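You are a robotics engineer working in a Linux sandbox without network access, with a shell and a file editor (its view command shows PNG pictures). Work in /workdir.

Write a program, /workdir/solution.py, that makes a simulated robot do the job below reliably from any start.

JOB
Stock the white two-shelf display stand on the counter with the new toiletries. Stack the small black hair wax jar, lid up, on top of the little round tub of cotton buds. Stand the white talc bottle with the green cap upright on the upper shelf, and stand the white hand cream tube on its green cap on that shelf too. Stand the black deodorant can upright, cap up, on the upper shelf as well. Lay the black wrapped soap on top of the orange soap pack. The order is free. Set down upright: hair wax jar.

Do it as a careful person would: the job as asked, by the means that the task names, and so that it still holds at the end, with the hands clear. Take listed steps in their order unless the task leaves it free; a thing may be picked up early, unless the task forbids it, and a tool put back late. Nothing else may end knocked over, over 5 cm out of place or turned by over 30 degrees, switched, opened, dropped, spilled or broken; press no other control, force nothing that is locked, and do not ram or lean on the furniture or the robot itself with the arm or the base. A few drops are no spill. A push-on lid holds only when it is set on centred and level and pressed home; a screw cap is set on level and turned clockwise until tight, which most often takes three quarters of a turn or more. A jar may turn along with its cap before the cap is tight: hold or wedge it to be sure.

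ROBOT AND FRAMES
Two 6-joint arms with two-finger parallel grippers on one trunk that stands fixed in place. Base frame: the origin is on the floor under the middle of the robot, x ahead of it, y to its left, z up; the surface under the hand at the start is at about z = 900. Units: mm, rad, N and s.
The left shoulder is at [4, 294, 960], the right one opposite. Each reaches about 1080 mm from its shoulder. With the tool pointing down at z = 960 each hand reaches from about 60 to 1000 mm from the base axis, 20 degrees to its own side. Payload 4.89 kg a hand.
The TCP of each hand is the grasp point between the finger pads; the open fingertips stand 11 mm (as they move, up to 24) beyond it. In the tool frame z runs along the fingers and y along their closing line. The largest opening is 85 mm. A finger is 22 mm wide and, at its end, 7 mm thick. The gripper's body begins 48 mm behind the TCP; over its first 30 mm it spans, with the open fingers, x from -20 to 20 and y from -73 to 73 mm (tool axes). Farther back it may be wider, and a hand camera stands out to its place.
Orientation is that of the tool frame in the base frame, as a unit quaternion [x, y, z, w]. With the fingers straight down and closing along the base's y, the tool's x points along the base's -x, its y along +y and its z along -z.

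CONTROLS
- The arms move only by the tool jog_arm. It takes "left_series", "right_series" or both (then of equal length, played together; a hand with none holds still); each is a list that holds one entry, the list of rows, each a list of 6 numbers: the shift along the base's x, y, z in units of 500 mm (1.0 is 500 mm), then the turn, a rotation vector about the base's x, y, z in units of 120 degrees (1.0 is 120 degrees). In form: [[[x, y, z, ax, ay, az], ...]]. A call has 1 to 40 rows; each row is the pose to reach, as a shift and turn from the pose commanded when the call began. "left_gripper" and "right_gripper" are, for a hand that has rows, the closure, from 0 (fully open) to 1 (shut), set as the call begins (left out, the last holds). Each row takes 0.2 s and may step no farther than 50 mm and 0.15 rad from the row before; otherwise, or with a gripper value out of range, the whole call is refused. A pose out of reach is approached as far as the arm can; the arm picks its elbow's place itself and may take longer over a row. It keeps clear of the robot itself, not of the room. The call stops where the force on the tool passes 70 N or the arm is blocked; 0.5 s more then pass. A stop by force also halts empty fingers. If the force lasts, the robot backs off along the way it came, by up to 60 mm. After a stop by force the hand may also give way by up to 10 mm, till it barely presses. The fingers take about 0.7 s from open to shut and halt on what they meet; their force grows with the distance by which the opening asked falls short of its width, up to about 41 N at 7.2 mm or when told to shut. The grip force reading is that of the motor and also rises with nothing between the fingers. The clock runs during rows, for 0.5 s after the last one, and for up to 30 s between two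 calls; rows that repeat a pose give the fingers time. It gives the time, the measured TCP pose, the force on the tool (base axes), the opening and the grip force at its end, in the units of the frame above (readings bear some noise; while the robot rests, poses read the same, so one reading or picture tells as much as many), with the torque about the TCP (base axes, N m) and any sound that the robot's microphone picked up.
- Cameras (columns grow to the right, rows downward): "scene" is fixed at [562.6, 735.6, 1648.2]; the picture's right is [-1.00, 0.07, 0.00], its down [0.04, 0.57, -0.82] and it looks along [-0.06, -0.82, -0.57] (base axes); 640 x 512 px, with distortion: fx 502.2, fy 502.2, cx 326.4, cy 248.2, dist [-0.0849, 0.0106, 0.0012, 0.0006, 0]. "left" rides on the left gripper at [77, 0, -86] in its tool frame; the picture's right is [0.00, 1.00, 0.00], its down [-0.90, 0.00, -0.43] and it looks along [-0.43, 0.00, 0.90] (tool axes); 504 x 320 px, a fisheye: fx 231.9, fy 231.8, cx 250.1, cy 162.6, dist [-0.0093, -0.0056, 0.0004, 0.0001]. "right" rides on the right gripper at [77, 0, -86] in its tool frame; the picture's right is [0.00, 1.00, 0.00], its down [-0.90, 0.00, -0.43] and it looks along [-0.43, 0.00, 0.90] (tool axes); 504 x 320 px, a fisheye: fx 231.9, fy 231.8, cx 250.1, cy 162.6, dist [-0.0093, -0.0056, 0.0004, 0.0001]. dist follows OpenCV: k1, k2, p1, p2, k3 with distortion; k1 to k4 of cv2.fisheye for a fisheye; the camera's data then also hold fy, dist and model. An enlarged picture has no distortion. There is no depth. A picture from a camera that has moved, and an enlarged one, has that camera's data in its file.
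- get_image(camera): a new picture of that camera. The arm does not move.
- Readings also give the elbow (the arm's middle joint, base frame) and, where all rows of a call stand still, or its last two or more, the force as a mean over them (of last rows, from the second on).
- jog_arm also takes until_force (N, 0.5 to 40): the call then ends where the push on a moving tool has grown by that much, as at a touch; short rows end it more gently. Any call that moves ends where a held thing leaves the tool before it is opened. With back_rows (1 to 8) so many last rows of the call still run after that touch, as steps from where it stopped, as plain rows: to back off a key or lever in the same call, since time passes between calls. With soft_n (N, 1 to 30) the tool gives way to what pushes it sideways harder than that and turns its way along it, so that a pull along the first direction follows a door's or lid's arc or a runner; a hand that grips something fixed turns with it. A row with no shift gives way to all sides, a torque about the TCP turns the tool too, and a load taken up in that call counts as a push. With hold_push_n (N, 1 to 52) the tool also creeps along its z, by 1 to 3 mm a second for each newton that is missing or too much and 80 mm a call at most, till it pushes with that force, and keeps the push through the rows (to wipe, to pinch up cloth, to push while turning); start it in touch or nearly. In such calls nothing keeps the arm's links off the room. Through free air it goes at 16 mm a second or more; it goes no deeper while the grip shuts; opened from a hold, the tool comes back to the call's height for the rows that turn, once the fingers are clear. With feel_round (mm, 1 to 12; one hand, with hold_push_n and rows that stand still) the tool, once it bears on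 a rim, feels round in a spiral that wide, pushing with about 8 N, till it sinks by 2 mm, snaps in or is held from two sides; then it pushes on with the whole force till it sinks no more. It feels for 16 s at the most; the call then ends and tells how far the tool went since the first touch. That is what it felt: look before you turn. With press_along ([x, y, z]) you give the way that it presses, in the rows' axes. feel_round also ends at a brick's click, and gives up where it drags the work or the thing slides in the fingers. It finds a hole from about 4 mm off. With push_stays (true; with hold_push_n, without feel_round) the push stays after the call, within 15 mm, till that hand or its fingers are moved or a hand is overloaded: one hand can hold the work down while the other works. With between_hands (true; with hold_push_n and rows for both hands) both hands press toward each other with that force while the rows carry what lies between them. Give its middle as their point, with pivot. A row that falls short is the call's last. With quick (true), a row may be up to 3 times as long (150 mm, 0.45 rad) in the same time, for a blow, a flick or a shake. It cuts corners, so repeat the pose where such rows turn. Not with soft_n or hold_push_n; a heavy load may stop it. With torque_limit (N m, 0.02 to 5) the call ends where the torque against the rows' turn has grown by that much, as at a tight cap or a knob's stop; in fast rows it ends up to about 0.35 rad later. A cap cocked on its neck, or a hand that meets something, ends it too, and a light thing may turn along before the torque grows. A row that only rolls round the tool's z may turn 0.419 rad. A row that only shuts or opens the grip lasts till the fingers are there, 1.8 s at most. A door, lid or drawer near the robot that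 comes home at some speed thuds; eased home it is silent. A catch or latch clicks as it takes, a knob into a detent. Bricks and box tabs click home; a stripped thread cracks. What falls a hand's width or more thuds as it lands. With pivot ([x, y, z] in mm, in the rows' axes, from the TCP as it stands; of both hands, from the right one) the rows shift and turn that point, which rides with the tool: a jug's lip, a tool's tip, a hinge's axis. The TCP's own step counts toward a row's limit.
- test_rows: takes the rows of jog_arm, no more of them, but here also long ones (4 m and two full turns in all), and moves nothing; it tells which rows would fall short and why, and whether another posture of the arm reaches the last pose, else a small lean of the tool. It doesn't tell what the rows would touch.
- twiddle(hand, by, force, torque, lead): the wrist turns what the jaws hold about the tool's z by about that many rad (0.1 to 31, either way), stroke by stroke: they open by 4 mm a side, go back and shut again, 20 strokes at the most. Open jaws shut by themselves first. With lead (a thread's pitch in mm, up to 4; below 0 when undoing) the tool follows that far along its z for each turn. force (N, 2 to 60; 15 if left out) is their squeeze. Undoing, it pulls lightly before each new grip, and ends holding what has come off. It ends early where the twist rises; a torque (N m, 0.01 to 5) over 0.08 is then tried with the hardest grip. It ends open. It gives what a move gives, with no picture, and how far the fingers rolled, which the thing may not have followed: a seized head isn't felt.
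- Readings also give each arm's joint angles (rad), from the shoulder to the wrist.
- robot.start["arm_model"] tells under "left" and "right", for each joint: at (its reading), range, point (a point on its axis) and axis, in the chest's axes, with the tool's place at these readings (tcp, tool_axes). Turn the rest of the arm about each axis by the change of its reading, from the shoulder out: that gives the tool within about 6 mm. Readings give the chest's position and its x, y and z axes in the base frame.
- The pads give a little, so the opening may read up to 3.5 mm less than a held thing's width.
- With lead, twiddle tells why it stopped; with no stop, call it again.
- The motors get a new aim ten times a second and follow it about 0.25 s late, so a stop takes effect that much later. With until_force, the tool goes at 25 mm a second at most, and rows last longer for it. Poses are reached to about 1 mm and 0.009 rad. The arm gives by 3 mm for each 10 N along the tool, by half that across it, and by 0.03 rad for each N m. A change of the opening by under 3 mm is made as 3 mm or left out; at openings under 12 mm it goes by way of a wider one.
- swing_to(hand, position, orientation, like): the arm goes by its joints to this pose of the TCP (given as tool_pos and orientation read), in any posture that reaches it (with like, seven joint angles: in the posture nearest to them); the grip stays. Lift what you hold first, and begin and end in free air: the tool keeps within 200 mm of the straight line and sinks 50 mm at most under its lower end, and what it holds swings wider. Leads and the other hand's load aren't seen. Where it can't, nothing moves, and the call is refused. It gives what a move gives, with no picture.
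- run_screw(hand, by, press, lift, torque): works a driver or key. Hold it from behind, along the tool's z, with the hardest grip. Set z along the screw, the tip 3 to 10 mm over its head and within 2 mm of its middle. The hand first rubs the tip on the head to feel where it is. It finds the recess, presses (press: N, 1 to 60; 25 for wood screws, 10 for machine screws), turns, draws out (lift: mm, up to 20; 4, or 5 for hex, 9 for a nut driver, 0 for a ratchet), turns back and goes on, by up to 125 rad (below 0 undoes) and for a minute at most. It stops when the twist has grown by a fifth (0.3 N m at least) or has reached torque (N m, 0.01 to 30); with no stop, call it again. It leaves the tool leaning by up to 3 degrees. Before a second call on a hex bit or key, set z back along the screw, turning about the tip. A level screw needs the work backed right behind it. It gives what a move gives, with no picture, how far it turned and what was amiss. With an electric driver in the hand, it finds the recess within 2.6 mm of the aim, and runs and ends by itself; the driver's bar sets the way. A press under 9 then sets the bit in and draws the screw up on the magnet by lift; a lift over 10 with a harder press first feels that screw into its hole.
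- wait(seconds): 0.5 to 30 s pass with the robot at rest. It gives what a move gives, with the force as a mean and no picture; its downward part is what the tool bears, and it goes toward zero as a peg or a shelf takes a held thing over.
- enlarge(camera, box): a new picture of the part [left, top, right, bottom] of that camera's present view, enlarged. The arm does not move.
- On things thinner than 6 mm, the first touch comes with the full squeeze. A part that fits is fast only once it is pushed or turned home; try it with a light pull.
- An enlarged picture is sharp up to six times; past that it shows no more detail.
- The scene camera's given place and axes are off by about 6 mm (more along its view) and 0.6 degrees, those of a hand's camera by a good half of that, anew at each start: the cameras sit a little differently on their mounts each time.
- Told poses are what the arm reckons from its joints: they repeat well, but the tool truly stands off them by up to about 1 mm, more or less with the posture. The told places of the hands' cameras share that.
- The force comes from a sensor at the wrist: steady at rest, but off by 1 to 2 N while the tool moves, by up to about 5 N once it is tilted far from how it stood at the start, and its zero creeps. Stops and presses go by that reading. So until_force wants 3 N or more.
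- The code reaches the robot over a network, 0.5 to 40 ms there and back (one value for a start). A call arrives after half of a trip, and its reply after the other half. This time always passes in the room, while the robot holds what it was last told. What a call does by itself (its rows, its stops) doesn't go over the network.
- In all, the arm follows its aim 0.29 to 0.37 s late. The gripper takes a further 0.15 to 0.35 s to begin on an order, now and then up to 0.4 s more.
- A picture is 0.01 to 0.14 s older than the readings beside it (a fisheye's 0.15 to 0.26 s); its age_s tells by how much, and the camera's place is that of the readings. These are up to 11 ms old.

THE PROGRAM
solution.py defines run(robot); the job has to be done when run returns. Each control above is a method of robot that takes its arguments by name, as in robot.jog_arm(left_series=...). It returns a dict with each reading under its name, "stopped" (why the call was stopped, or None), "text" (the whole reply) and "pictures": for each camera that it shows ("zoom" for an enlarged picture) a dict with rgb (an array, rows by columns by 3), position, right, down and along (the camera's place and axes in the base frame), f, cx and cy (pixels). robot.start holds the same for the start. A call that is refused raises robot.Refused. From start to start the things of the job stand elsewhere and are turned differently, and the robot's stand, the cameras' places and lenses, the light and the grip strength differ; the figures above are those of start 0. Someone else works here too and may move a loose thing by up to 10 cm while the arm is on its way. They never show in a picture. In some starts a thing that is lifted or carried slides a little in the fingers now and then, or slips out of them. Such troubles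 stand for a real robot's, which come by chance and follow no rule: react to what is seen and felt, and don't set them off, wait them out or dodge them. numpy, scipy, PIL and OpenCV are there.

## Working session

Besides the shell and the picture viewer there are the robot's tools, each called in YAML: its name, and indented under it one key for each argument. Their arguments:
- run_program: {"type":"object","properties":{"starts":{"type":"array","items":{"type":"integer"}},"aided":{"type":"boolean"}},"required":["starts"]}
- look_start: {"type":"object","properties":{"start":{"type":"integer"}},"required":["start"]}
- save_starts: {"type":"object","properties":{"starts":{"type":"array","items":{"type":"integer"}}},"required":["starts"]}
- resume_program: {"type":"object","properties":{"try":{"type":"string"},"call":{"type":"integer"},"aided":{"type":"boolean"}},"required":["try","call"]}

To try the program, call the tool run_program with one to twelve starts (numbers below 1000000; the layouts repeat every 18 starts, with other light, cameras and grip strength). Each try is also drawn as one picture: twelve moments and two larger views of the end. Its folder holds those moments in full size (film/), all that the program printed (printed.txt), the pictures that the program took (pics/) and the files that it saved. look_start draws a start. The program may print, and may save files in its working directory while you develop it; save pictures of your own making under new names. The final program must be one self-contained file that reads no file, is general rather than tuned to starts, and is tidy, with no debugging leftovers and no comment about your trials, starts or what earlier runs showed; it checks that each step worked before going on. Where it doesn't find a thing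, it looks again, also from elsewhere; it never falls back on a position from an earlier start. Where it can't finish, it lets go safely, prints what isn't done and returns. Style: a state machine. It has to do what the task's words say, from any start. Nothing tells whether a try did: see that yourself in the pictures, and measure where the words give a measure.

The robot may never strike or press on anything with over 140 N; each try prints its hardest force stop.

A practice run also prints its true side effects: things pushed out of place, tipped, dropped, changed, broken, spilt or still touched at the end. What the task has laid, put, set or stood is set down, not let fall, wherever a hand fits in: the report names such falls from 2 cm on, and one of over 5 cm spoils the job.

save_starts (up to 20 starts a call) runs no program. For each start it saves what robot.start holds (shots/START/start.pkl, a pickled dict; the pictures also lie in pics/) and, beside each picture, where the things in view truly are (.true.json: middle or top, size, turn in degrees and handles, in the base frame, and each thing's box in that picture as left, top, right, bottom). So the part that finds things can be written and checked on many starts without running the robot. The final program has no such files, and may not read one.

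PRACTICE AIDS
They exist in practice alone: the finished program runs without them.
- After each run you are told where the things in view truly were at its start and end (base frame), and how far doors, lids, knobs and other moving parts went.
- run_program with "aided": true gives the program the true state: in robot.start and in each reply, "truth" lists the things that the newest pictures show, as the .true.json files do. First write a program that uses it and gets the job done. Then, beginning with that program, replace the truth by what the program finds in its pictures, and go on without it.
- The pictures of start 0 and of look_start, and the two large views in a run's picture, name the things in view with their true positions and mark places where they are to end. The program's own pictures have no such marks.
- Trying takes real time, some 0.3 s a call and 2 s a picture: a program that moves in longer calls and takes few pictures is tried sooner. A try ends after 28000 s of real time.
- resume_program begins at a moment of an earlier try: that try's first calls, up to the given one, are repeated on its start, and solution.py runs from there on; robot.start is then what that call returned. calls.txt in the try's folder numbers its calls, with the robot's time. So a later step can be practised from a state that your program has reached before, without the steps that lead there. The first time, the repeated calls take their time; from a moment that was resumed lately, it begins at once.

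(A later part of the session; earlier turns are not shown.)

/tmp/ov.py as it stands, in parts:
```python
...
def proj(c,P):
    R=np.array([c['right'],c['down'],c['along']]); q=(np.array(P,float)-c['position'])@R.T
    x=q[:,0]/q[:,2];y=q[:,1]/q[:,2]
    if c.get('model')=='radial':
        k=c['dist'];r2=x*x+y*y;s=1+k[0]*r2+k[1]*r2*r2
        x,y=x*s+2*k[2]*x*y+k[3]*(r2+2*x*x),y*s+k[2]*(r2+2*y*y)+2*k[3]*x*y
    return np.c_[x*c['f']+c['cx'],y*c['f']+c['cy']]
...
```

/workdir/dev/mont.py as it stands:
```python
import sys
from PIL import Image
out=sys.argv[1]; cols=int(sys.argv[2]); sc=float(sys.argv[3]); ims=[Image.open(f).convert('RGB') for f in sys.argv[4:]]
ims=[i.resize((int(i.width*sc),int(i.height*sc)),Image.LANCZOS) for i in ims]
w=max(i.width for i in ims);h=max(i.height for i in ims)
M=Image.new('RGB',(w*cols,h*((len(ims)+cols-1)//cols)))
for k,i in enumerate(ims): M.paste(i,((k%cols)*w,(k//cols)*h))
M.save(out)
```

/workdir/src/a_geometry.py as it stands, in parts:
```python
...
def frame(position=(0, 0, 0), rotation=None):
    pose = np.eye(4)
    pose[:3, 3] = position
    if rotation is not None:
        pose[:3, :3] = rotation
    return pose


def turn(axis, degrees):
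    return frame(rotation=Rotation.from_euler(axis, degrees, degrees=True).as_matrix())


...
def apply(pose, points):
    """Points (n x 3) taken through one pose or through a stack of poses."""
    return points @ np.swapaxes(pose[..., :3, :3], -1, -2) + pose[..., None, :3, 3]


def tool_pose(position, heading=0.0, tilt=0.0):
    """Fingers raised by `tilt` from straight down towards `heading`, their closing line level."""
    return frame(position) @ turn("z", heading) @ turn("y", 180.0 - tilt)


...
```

View /tmp/a.png

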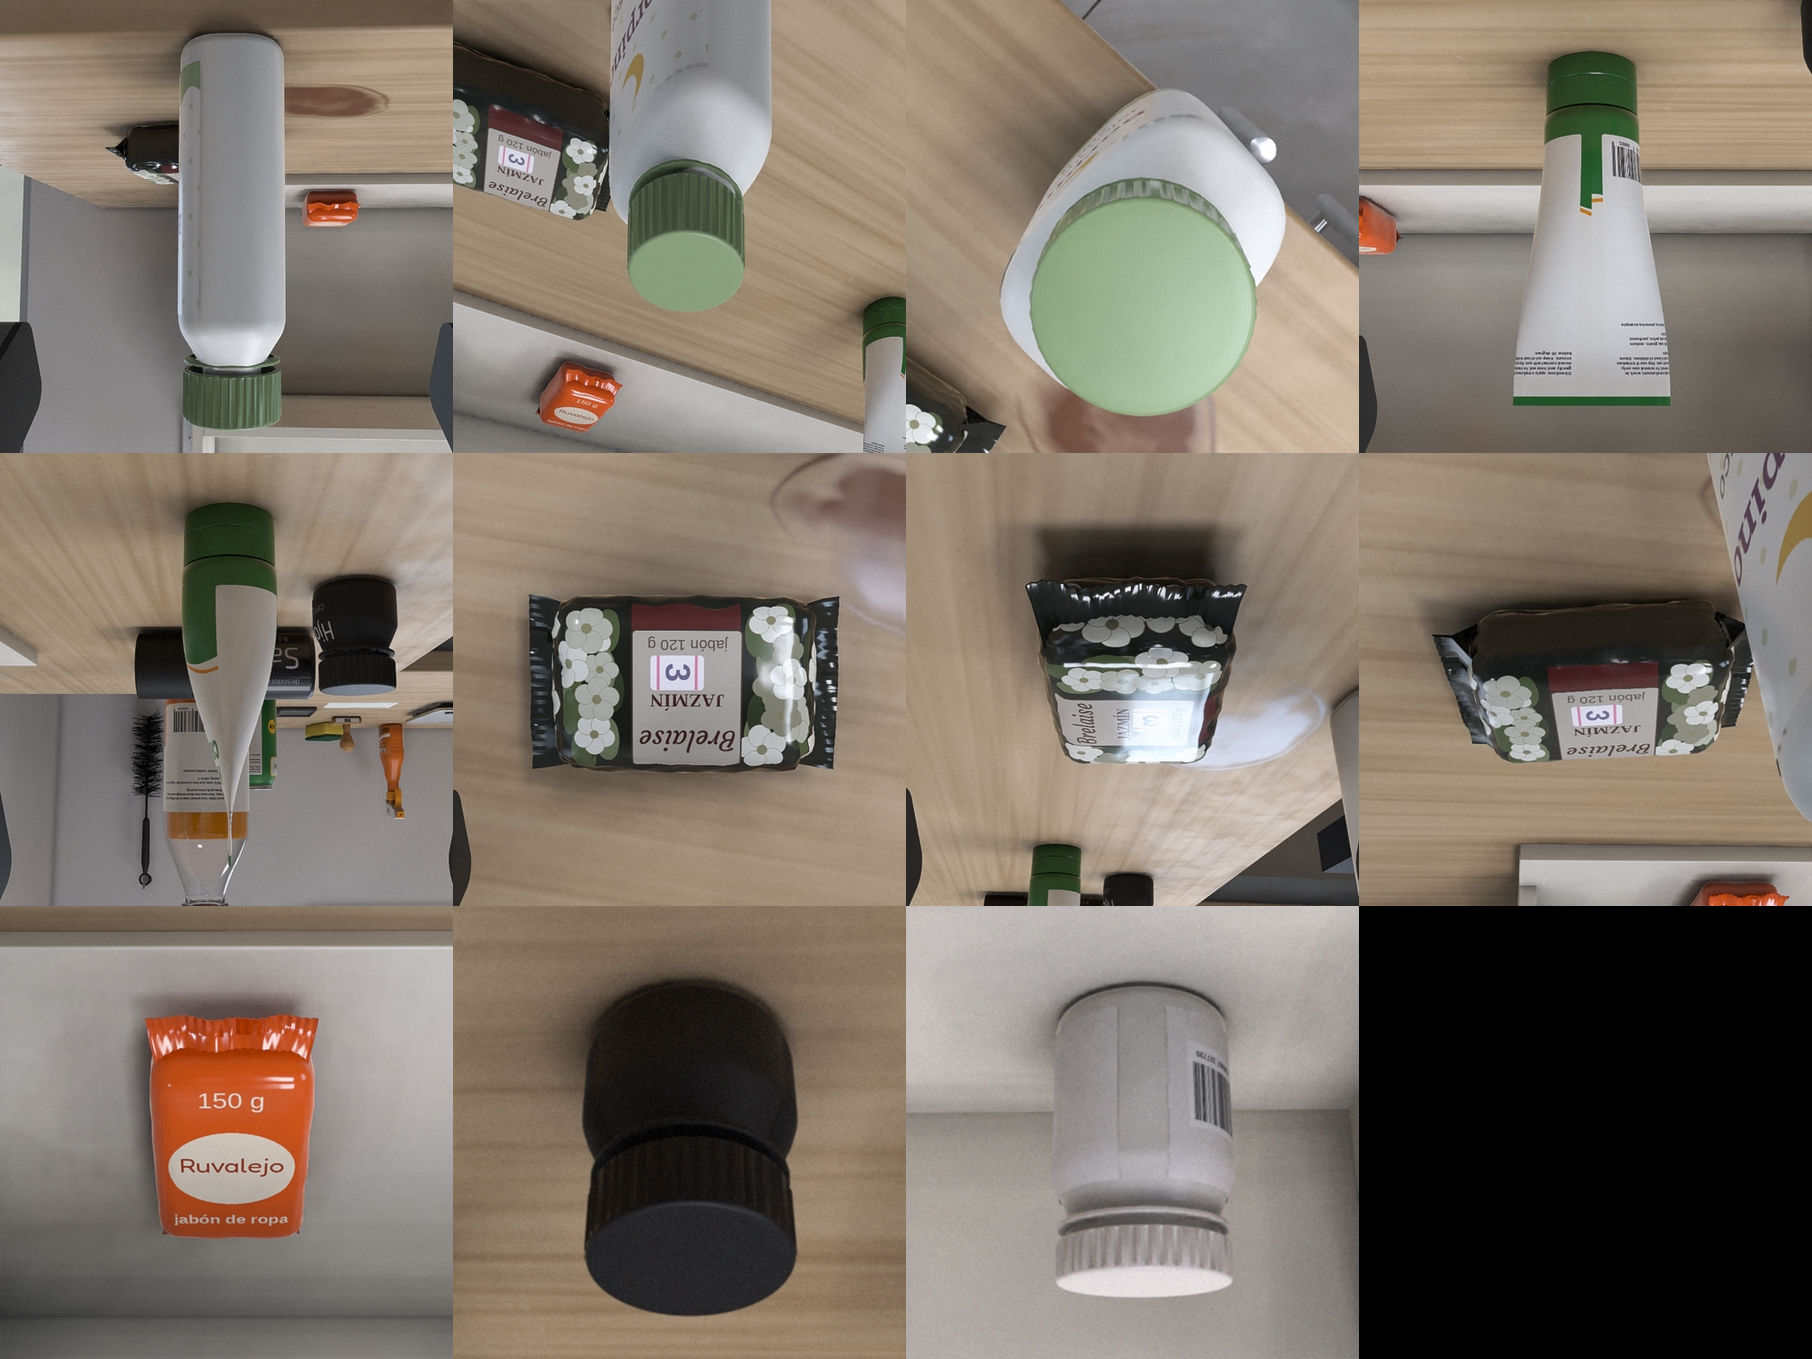

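```bash
cd /workdir; cat > /tmp/ov2.py <<'E'
import pickle,numpy as np,cv2,sys
sys.path.insert(0,'/tmp'); from ov import proj
from scipy.spatial.transform import Rotation as Rot
S={
'talc':('talc bottle',0,[[(0,31,19.5,12),(4,35,23.5,15),(122,35,23.5,15),(130,31,22,15),(140,18,18,18)],[(141,22,22,22),(166,22,22,22)]]),
'tube':('hand cream tube',0,[[(0,19,19,19),(21,19,19,19)],[(21,20,20,20),(50,21.5,19,19),(75,24,15,15)],[(75,24,15,15),(125,30.5,2,2),(140,31,1,1)]]),
'jar':('hair wax jar',0,[[(0,21,21,21),(3,23.5,23.5,23.5),(30,23.5,23.5,23.5),(38,19,19,19)],[(42,21.5,21.5,21.5),(58,21.5,21.5,21.5)]]),
'tub':('cotton bud tub',0,[[(0,25,25,25),(3,27.5,27.5,27.5),(58,27.5,27.5,27.5),(66,23,23,23)],[(69,26,26,26),(85,26,26,26)]]),
'soap':('wrapped soap',90,[[(0,41,27,5),(7,47,32,8),(27,47,32,8),(34,41,27,5)],[(16,56,32,1),(18,56,32,1)]]),
'pack':('laundry soap pack',90,[[(0,35,22,5),(7,41,27.5,8),(27,41,27.5,8),(34,35,22,5)],[(16,50,27.5,1),(18,50,27.5,1)]]),
}
def ring(z,a,b,r,n=48):
    t=(np.arange(n)+.5)*2*np.pi/n
    return np.c_[np.sign(np.cos(t))*(a-r)+r*np.cos(t),np.sign(np.sin(t))*(b-r)+r*np.sin(t),np.full(n,z)]
out=pickle.load(open('runs/003_start10/shots.pkl','rb'))
fs=[]
for i,(n,c,tr) in enumerate(out):
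    if i in(1,7):continue
    nm,dy,parts=S[n]; t=[x for x in tr if x['name']==nm][0]
    R=Rot.from_euler('z',t['yaw']+dy,degrees=True).as_matrix(); o=np.array([*t['centre'][:2],t['foot_top_z'][0]])
    im=np.ascontiguousarray(c['rgb'][...,::-1])
    for p in parts:
        P=np.vstack([ring(*r) for r in p])@R.T+o
        h=cv2.convexHull((proj(c,P)*16).astype(np.int32)); cv2.polylines(im,[h],True,(255,0,255),1,cv2.LINE_AA,4)
    cv2.imwrite(f'/tmp/o{i:02d}.png',im)
E
rm -f /tmp/o??.png; python3 /tmp/ov2.py; python3 dev/mont.py /tmp/a.png 3 1 /tmp/o??.png
```

```text
(no output)
```

View /tmp/a.png

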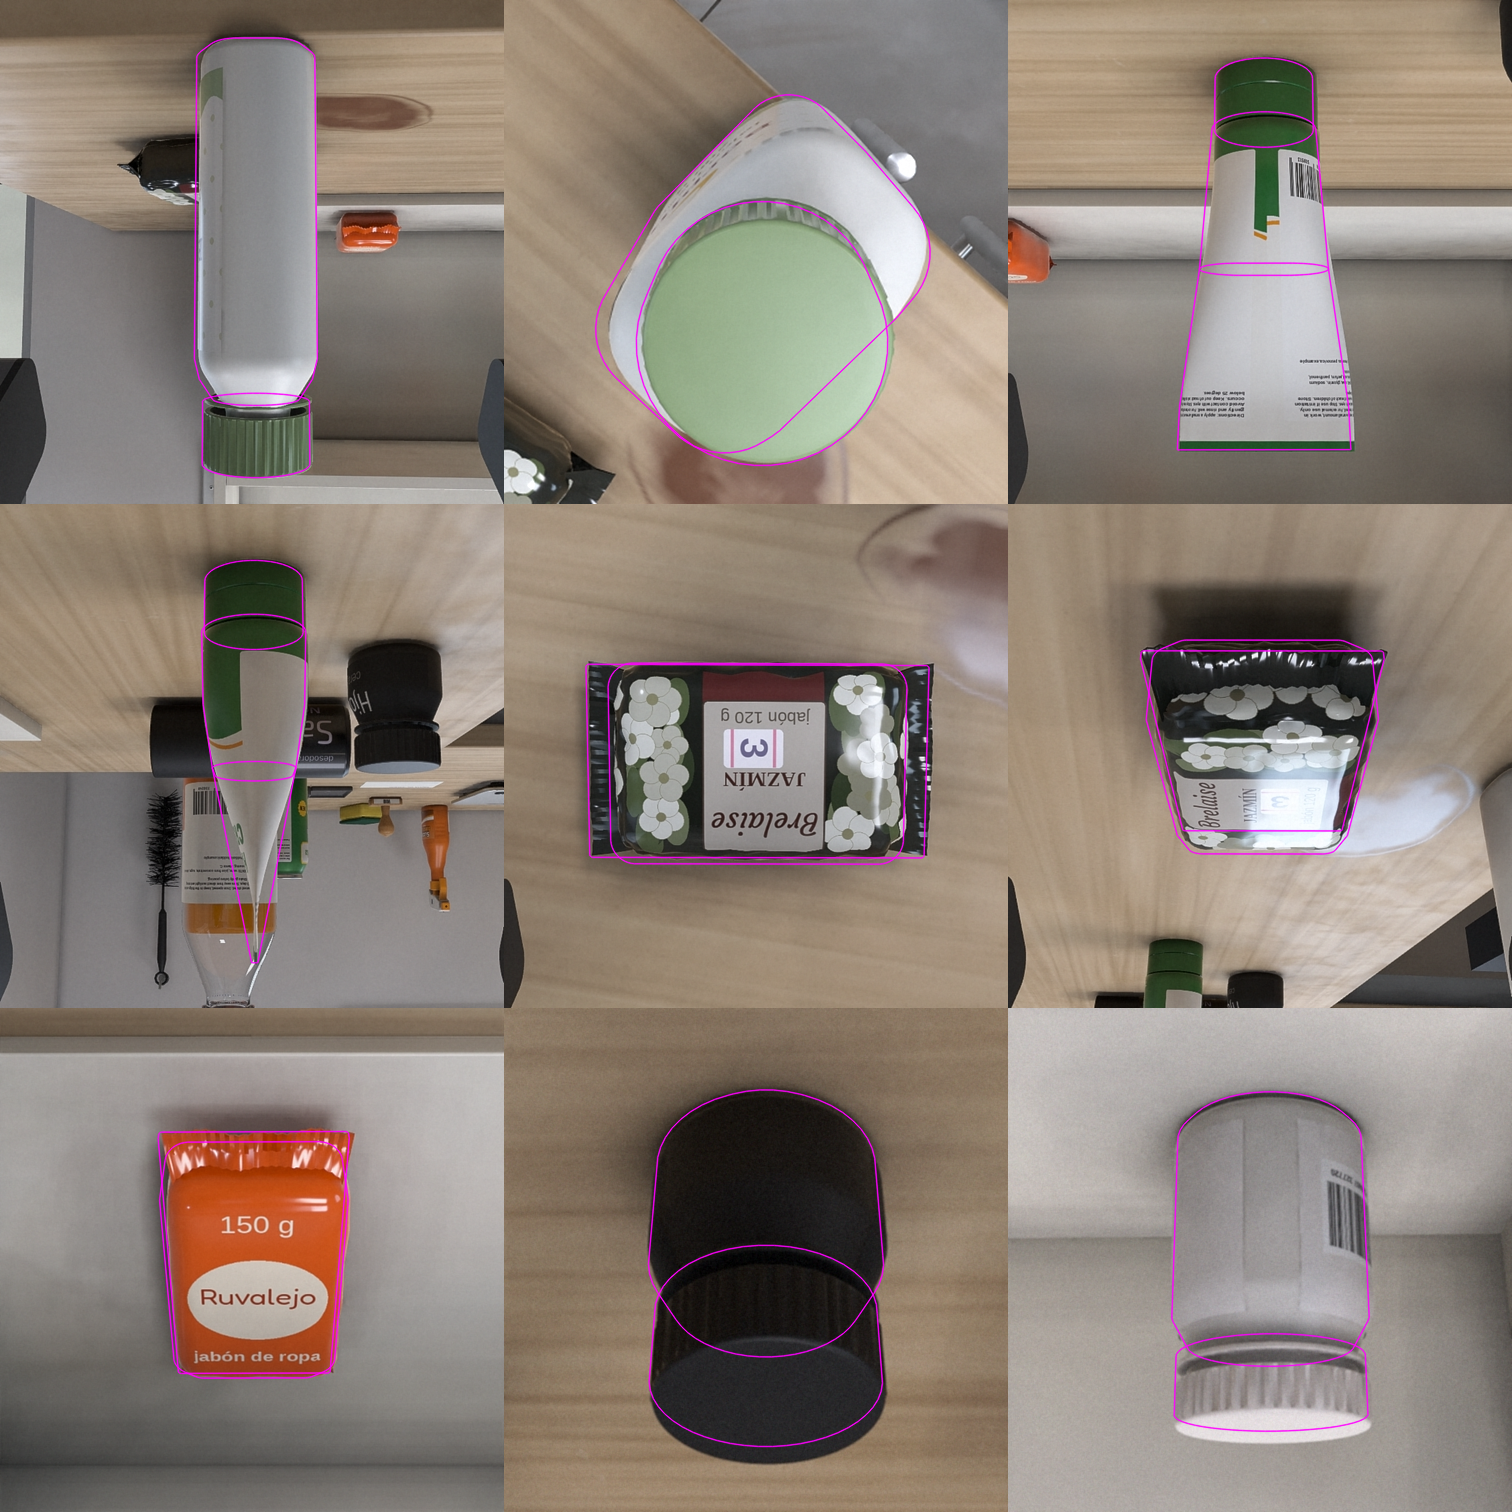

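```bash
cd /workdir; cat > src/b_things.py <<'E'
# ---------------------------------------------------------------- the things and their shapes

@dataclass(frozen=True, eq=False)
class Kind:
    """A thing's shape in its own frame: origin under its middle, z up, x along its longer side.

    Each part is convex: a stack of rounded rectangles (z, half x, half y, corner radius).
    """
    name: str
    parts: tuple
    colours: tuple = ()     # (from z, to z, colour classes)
    rests: tuple = ()       # the ways in which it can lie, standing first
    symmetry: int = 180     # it looks the same after this turn about z; 0 for round things

    @property
    def height(self):
        return self.parts[-1][-1][0] if len(self.parts[-1]) else 0

    def section(self, z):
        """Half x, half y and corner radius at a height."""
        rings = np.array(sorted(ring for part in self.parts for ring in part))
        return [float(np.interp(z, rings[:, 0], rings[:, k])) for k in (1, 2, 3)]


def disc(z, radius):
    return z, radius, radius, radius


def ring_points(ring, count):
    z, a, b, radius = ring
    angle = (np.arange(count) + 0.5) * 2 * np.pi / count
    cos, sin = np.cos(angle), np.sin(angle)
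    return np.c_[np.sign(cos) * (a - radius) + radius * cos, np.sign(sin) * (b - radius) + radius * sin,
                 np.full(count, z)]


def lying(height, roll=0.0, rise=0.0):
    """Rests on its side with its own z towards +x, its foot's middle at `height`."""
    return frame((0, 0, height)) @ turn("y", 90.0 - rise) @ turn("z", roll)


STANDING = np.eye(4)

TALC = Kind("talc bottle",
            (((0, 31, 19.5, 12), (4, 35, 23.5, 15), (122, 35, 23.5, 15), (130, 31, 22, 15), disc(140, 18)),
             (disc(141, 22), disc(166, 22))),
            rests=(STANDING, lying(23.5, 90)))
TUBE = Kind("hand cream tube",
            ((disc(0, 19), disc(21, 19)),
             (disc(21, 19.5), (50, 20.5, 19, 19), (75, 23, 14.5, 14.5)),
             ((75, 23, 14.5, 14.5), (116, 29, 2, 2), (140, 31, 1, 1))),
            rests=(STANDING, lying(19.5, 90)))
JAR = Kind("hair wax jar",
           ((disc(0, 21), disc(3, 23.5), disc(30, 23.5), disc(38, 19)), (disc(42, 21.5), disc(58, 21.5))),
           rests=(STANDING, lying(23.5, 0, -2)), symmetry=0)
CAN = Kind("deodorant can",
           ((disc(0, 23), disc(3, 24.5), disc(128, 24.5)),),
           rests=(STANDING, lying(24.5)), symmetry=0)
SOAP = Kind("wrapped soap",
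            (((16, 56, 32, 1), (18, 56, 32, 1)),
             ((0, 41, 26, 5), (7, 47, 31, 8), (27, 47, 31, 8), (34, 41, 26, 5))),
            rests=(STANDING,))
PACK = Kind("orange soap pack",
            (((16, 50, 27.5, 1), (18, 50, 27.5, 1)),
             ((0, 35, 21, 5), (7, 41, 26.5, 8), (27, 41, 26.5, 8), (34, 35, 21, 5))),
            rests=(STANDING,))
TUB = Kind("cotton bud tub",
           ((disc(0, 25), disc(3, 27.5), disc(58, 27.5), disc(66, 23)), (disc(69, 26), disc(85, 26))),
           rests=(STANDING,), symmetry=0)
JUICE = Kind("juice bottle",
             (((0, 37, 37, 18), (165, 37, 37, 18), disc(205, 19)), (disc(219, 20.5), disc(236, 20.5))),
             rests=(STANDING,), symmetry=90)
SODA = Kind("soda can", ((disc(0, 33), disc(122, 33)),), rests=(STANDING,), symmetry=0)


def board(x, y, z):
    """A box between the given bounds, as (pose, parts)."""
    half = (x[1] - x[0]) / 2, (y[1] - y[0]) / 2, 0.0
    return frame((np.mean(x), np.mean(y), 0)), (((z[0], *half), (z[1], *half)),)


# The stand's frame: origin under the middle of its base, x towards its back.
LOWER_SHELF, UPPER_SHELF, STAND_TOP = 12.0, 274.0, 400.0
SHELF_FRONT, SHELF_BACK, SHELF_SIDE = -60.0, 88.0, 288.0
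STAND_BOARDS = (board((-100, 100), (-300, 300), (0, LOWER_SHELF)),
                board((SHELF_FRONT, SHELF_BACK), (-SHELF_SIDE, SHELF_SIDE), (UPPER_SHELF - 12, UPPER_SHELF)),
                board((SHELF_FRONT, 100), (SHELF_SIDE, 300), (0, STAND_TOP)),
                board((SHELF_FRONT, 100), (-300, -SHELF_SIDE), (0, STAND_TOP)),
                board((SHELF_BACK, 100), (-300, 300), (0, STAND_TOP)))
WALL = board((140, 400), (-2000, 2000), (-900, 2000))
COUNTER = board((200, 1500), (-2000, 2000), (0, COUNTER_Z))
TRUNK = (board((-150, 170), (-520, 520), (0, 800)), board((-125, -45), (-40, 40), (0, 2000)))


class Obstacle:
    """A placed shape, widened by the doubt about its place."""

    def __init__(self, pose, parts, doubt=0.0):
        self.inverse = np.linalg.inv(pose)
        self.parts = [np.array(part, float) for part in parts]
        self.doubt = doubt

    def distance(self, points):
        x, y, z = np.moveaxis(points @ self.inverse[:3, :3].T + self.inverse[:3, 3], -1, 0)
        nearest = np.inf
        for rings in self.parts:
            a, b, radius = (np.interp(z, rings[:, 0], rings[:, k]) for k in (1, 2, 3))
            across = corner_distance(np.abs(x) - a + radius, np.abs(y) - b + radius) - radius
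            nearest = np.minimum(nearest, corner_distance(across, np.maximum(rings[0, 0] - z, z - rings[-1, 0])))
        return nearest - self.doubt


def corner_distance(u, v):
    return np.where((u > 0) & (v > 0), np.hypot(u, v), np.maximum(u, v))


def skin(kind):
    """Points spread over a thing's surface."""
    points = []
    for part in kind.parts:
        for z in np.linspace(part[0][0], part[-1][0], 2 + int((part[-1][0] - part[0][0]) / 30)):
            rings = np.array(part, float)
            points.append(ring_points([z] + [np.interp(z, rings[:, 0], rings[:, k]) for k in (1, 2, 3)], 8))
    return np.concatenate(points)


E
cat > src/c_arms.py <<'E'
# ---------------------------------------------------------------- the arms as spheres

MAX_GAP = 85.0


def hand_spheres(gap):
    """Rows of (x, y, z, radius, wished clearance) in the tool frame, at a finger opening."""
    side = gap / 2
    tip = 11.0 + np.sqrt(57.0 ** 2 - (side - 5.0) ** 2) - 43.0
    rows = [(x, s * (side + 3.5), tip - back, 3.5, 6) for x in (-7.5, 7.5) for s in (-1, 1) for back in (3.5, 19, 34)]
    for s in (-1, 1):
        rows += [(0, s * (side + 10), tip - 27, 9, 8), (0, s * (side + 14), tip - 46, 13, 8),
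                 (0, s * (0.6 * side + 30), -62, 18, 10), (0, s * 38, -84, 22, 10)]
        rows += [(x, s * 18, -57, 9, 6) for x in (-11, 11)]
        rows += [(-48, s * 10, z, 14, 10) for z in (-92, -118)]
    rows += [(x, 0, -57, 9, 6) for x in (-11, 11)]
    rows += [(83, 0, -98, 23, 10), (55, 0, -108, 10, 10)]
    rows += [(0, 0, -112, 40, 10)] + [(0, 0, z, 43, 20) for z in (-145, -180, -215, -250, -268)]
    return np.array(rows, float)


class Arm:
    """Closed-form kinematics of one arm in its elbow-up posture, from the robot's own model."""

    def __init__(self, start, hand):
        model = start["arm_model"][hand]
        point = np.array(model["point"]) + start["chest position"]
        axis = np.array(model["axis"])
        tcp = np.array(model["tcp"]) + start["chest position"]
        self.hand = hand
        self.side = 1.0 if hand == "left" else -1.0
        self.base = point[0]
        self.upper = np.linalg.norm(np.cross(point[3] - point[1], axis[1]))
        self.fore = np.linalg.norm(np.cross(point[4] - point[3], axis[1]))
        self.offset = abs((point[6] - point[0]) @ axis[1])
        self.link = abs((point[6] - point[5]) @ axis[5])
        self.tool = abs((tcp - point[5]) @ axis[6])

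    def posture(self, poses):
        """For a stack of tool poses: ease (1 well inside the joints' limits, under 0 outside them),
        the tool's roll, and the ends and radius of each link."""
        along = poses[:, :3, 2]
        wrist = poses[:, :3, 3] - self.tool * along
        out = wrist - self.base
        radial = np.maximum(np.hypot(out[:, 0], out[:, 1]), self.offset + 1)
        pan = np.arctan2(out[:, 1], out[:, 0]) + self.side * np.arcsin(self.offset / radial)
        ahead = np.c_[np.cos(pan), np.sin(pan), 0 * pan]
        normal = np.c_[-np.sin(pan), np.cos(pan), 0 * pan]
        link = np.cross(along, normal)
        square = np.linalg.norm(link, axis=1)
        link /= np.maximum(square, 1e-6)[:, None]
        knuckle = wrist - self.link * link
        far, high = np.sum((knuckle - self.base) * ahead, axis=1), knuckle[:, 2] - self.base[2]
        reach = np.hypot(far, high)
        spread = (reach ** 2 + self.upper ** 2 - self.fore ** 2) / (2 * reach * self.upper)
        lift = np.arctan2(high, far) + np.arccos(np.clip(spread, -1, 1))
        elbow = self.base + self.upper * (np.cos(lift)[:, None] * ahead + np.sin(lift)[:, None] * UP)
        across = poses[:, :3, 0]
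        roll = np.arctan2(np.sum(np.cross(-link, across) * along, axis=1), -np.sum(link * across, axis=1))
        ease = np.min([(self.upper + self.fore - 6 - reach) / 30, (reach - 170) / 80, (far - 20) / 80,
                       (square - 0.25) / 0.25, (3.02 - np.abs(roll)) / 0.2, (radial - 170) / 60,
                       (1.9 - np.abs(pan)) / 0.3, (np.sum(link * ahead, axis=1) + 0.6) / 0.4], axis=0)
        inward = -self.side * normal
        links = [(self.base + 135 * inward, elbow + 135 * inward, 58), (elbow + 150 * inward, elbow, 62),
                 (elbow, knuckle - 127 * inward, 44), (knuckle - 147 * inward, knuckle, 43), (knuckle, wrist, 43)]
        return ease, roll, links

    def spheres(self, poses, gap):
        """Centres (poses x spheres x 3), radii and wished clearances of the hand and the links."""
        own = hand_spheres(gap)
        centres, radii, wishes = [apply(poses, own[:, :3])], [own[:, 3]], [own[:, 4]]
        for (start, end, radius), count in zip(self.posture(poses)[2], (7, 3, 10, 5, 3)):
            shares = np.linspace(0, 1, count)[None, :, None]
            centres.append(start[:, None] + shares * (end - start)[:, None])
            radii.append(np.full(count, radius))
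            wishes.append(np.full(count, 30.0))
        return np.concatenate(centres, axis=1), np.concatenate(radii), np.concatenate(wishes)

    def obstacles(self, pose):
        """The resting arm, for the other one to keep clear of."""
        links = [(start[0], end[0], radius) for start, end, radius in self.posture(pose[None])[2]]
        links.append((*apply(pose, np.array([[0, 0, -230.0], [0, 0, -50.0]])), 80))
        return [rod(start, end, radius) for start, end, radius in links]

    def comfort(self, poses, gap, obstacles, load=None):
        """For each pose, the tightest clearance as a share of the wished one; under 0 it collides."""
        poses = poses.reshape(-1, 4, 4)
        result = self.posture(poses)[0]
        live = np.flatnonzero(result > 0)
        if not len(live):
            return result
        centres, radii, wishes = self.spheres(poses[live], gap)
        hand = len(hand_spheres(gap))
        if load is not None:
            centres = np.concatenate([apply(poses[live], load), centres], axis=1)
            radii, wishes = np.r_[np.zeros(len(load)), radii], np.r_[np.full(len(load), 10.0), wishes]
            hand += len(load)
        room = np.min([obstacle.distance(centres) for obstacle in obstacles], axis=0)
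        for start, end, radius in self.posture(poses[live])[2][:3] + [(self.base - 200 * UP, self.base, 80)]:
            room[:, :hand] = np.minimum(room[:, :hand], segment_distance(centres[:, :hand], start, end) - radius - 15)
        result[live] = np.minimum(result[live], np.min((room - radii) / wishes, axis=1))
        return result


def rod(start, end, radius):
    length = np.linalg.norm(end - start)
    rotation = Rotation.align_vectors([(end - start) / length], [UP])[0].as_matrix()
    return Obstacle(frame(start, rotation), ((disc(-radius, radius), disc(length + radius, radius)),))


def segment_distance(points, start, end):
    start, span = np.atleast_2d(start)[:, None], np.atleast_2d(end - start)[:, None]
    share = np.clip(np.sum((points - start) * span, axis=-1) / np.sum(span * span, axis=-1), 0, 1)
    return np.linalg.norm(points - start - share[..., None] * span, axis=-1)


E
cat > dev/build.py <<'E'
import glob
open('/workdir/prog.py','w').write(''.join(open(f).read() for f in sorted(glob.glob('/workdir/src/*.py'))))
E
python3 dev/build.py; cat > /tmp/t.py <<'E'
import sys,pickle,json; sys.path[:0]=['/workdir','/tmp']
from prog import *
from ov import proj
d=pickle.load(open('shots/7/start.pkl','rb'))
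for h in HANDS:
    a=Arm(d,h); print(a.base,a.upper,a.fore,a.offset,a.link,a.tool)
    P=frame(d[h+'_tool_pos'],Rotation.from_quat(d[h+'_orientation']).as_matrix())
    e,r,l=a.posture(P[None]); print(e,r,l[0][1],d[h+'_elbow'],d[h+'_joint angles'])
a=Arm(d,'left')
def draw(fn,P,out):
    c=json.load(open(fn+'.json')); im=cv2.imread(fn+'.png')
    C,R,_=a.spheres(P[None],85)
    for p,r in zip(C[0],R):
        z=(p-c['position'])@c['along']
        if z>50: cv2.circle(im,tuple(proj(c,[p])[0].astype(int).tolist()),int(r/z*c['f']),(0,255,255),1)
    for pose,parts in STAND_BOARDS:
        z0,A,B,_=parts[0][0];z1=parts[0][1][0]
        V=np.array([(x*A,y*B,z) for x in(-1,1) for y in(-1,1) for z in(z0,z1)]); uv=proj(c,apply(frame((770,50,900))@pose,V)).astype(int)
        for i in range(8):
            for k in(1,2,4):
                if i&k==0: cv2.line(im,tuple(uv[i].tolist()),tuple(uv[i|k].tolist()),(255,0,255),1)
    cv2.imwrite(out,im)
draw('runs/002_start7/pics/001_zoom',frame(d['left_tool_pos'],Rotation.from_quat(d['left_orientation']).as_matrix()),'/tmp/o1.png')
draw('runs/002_start7/pics/012_scene',tool_pose((650,250,1350),0,45),'/tmp/o2.png')
draw('runs/002_start7/pics/002_zoom',tool_pose((650,250,2350),0,45),'/tmp/o3.png')
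E
python3 /tmp/t.py; python3 dev/mont.py /tmp/a.png 3 1 /tmp/o?.png
```

```text
[ 60.  420.2 960.1] 425.0117937303305 392.0000653812845 133.99599999999998 99.96381 242.0519999999999
[2.51086016] [-0.28295319] [[ -45.54898963  310.15088442 1379.15683118]] [-10.0, 433.2, 1378.8] [0.281, -0.168, 0.0, 1.007, 0.84, 1.571, 0.281]
[  60.  -419.8  960.1] 424.9646666143822 392.00989543792815 134.00573 100.00490999999998 242.03533
[2.58680348] [0.38227291] [[ -12.56511732 -303.52370179 1384.40424708]] [34.9, -422.0, 1384.0] [0.384, -0.056, 0.0, 0.915, 0.859, 1.571, 0.384]
```

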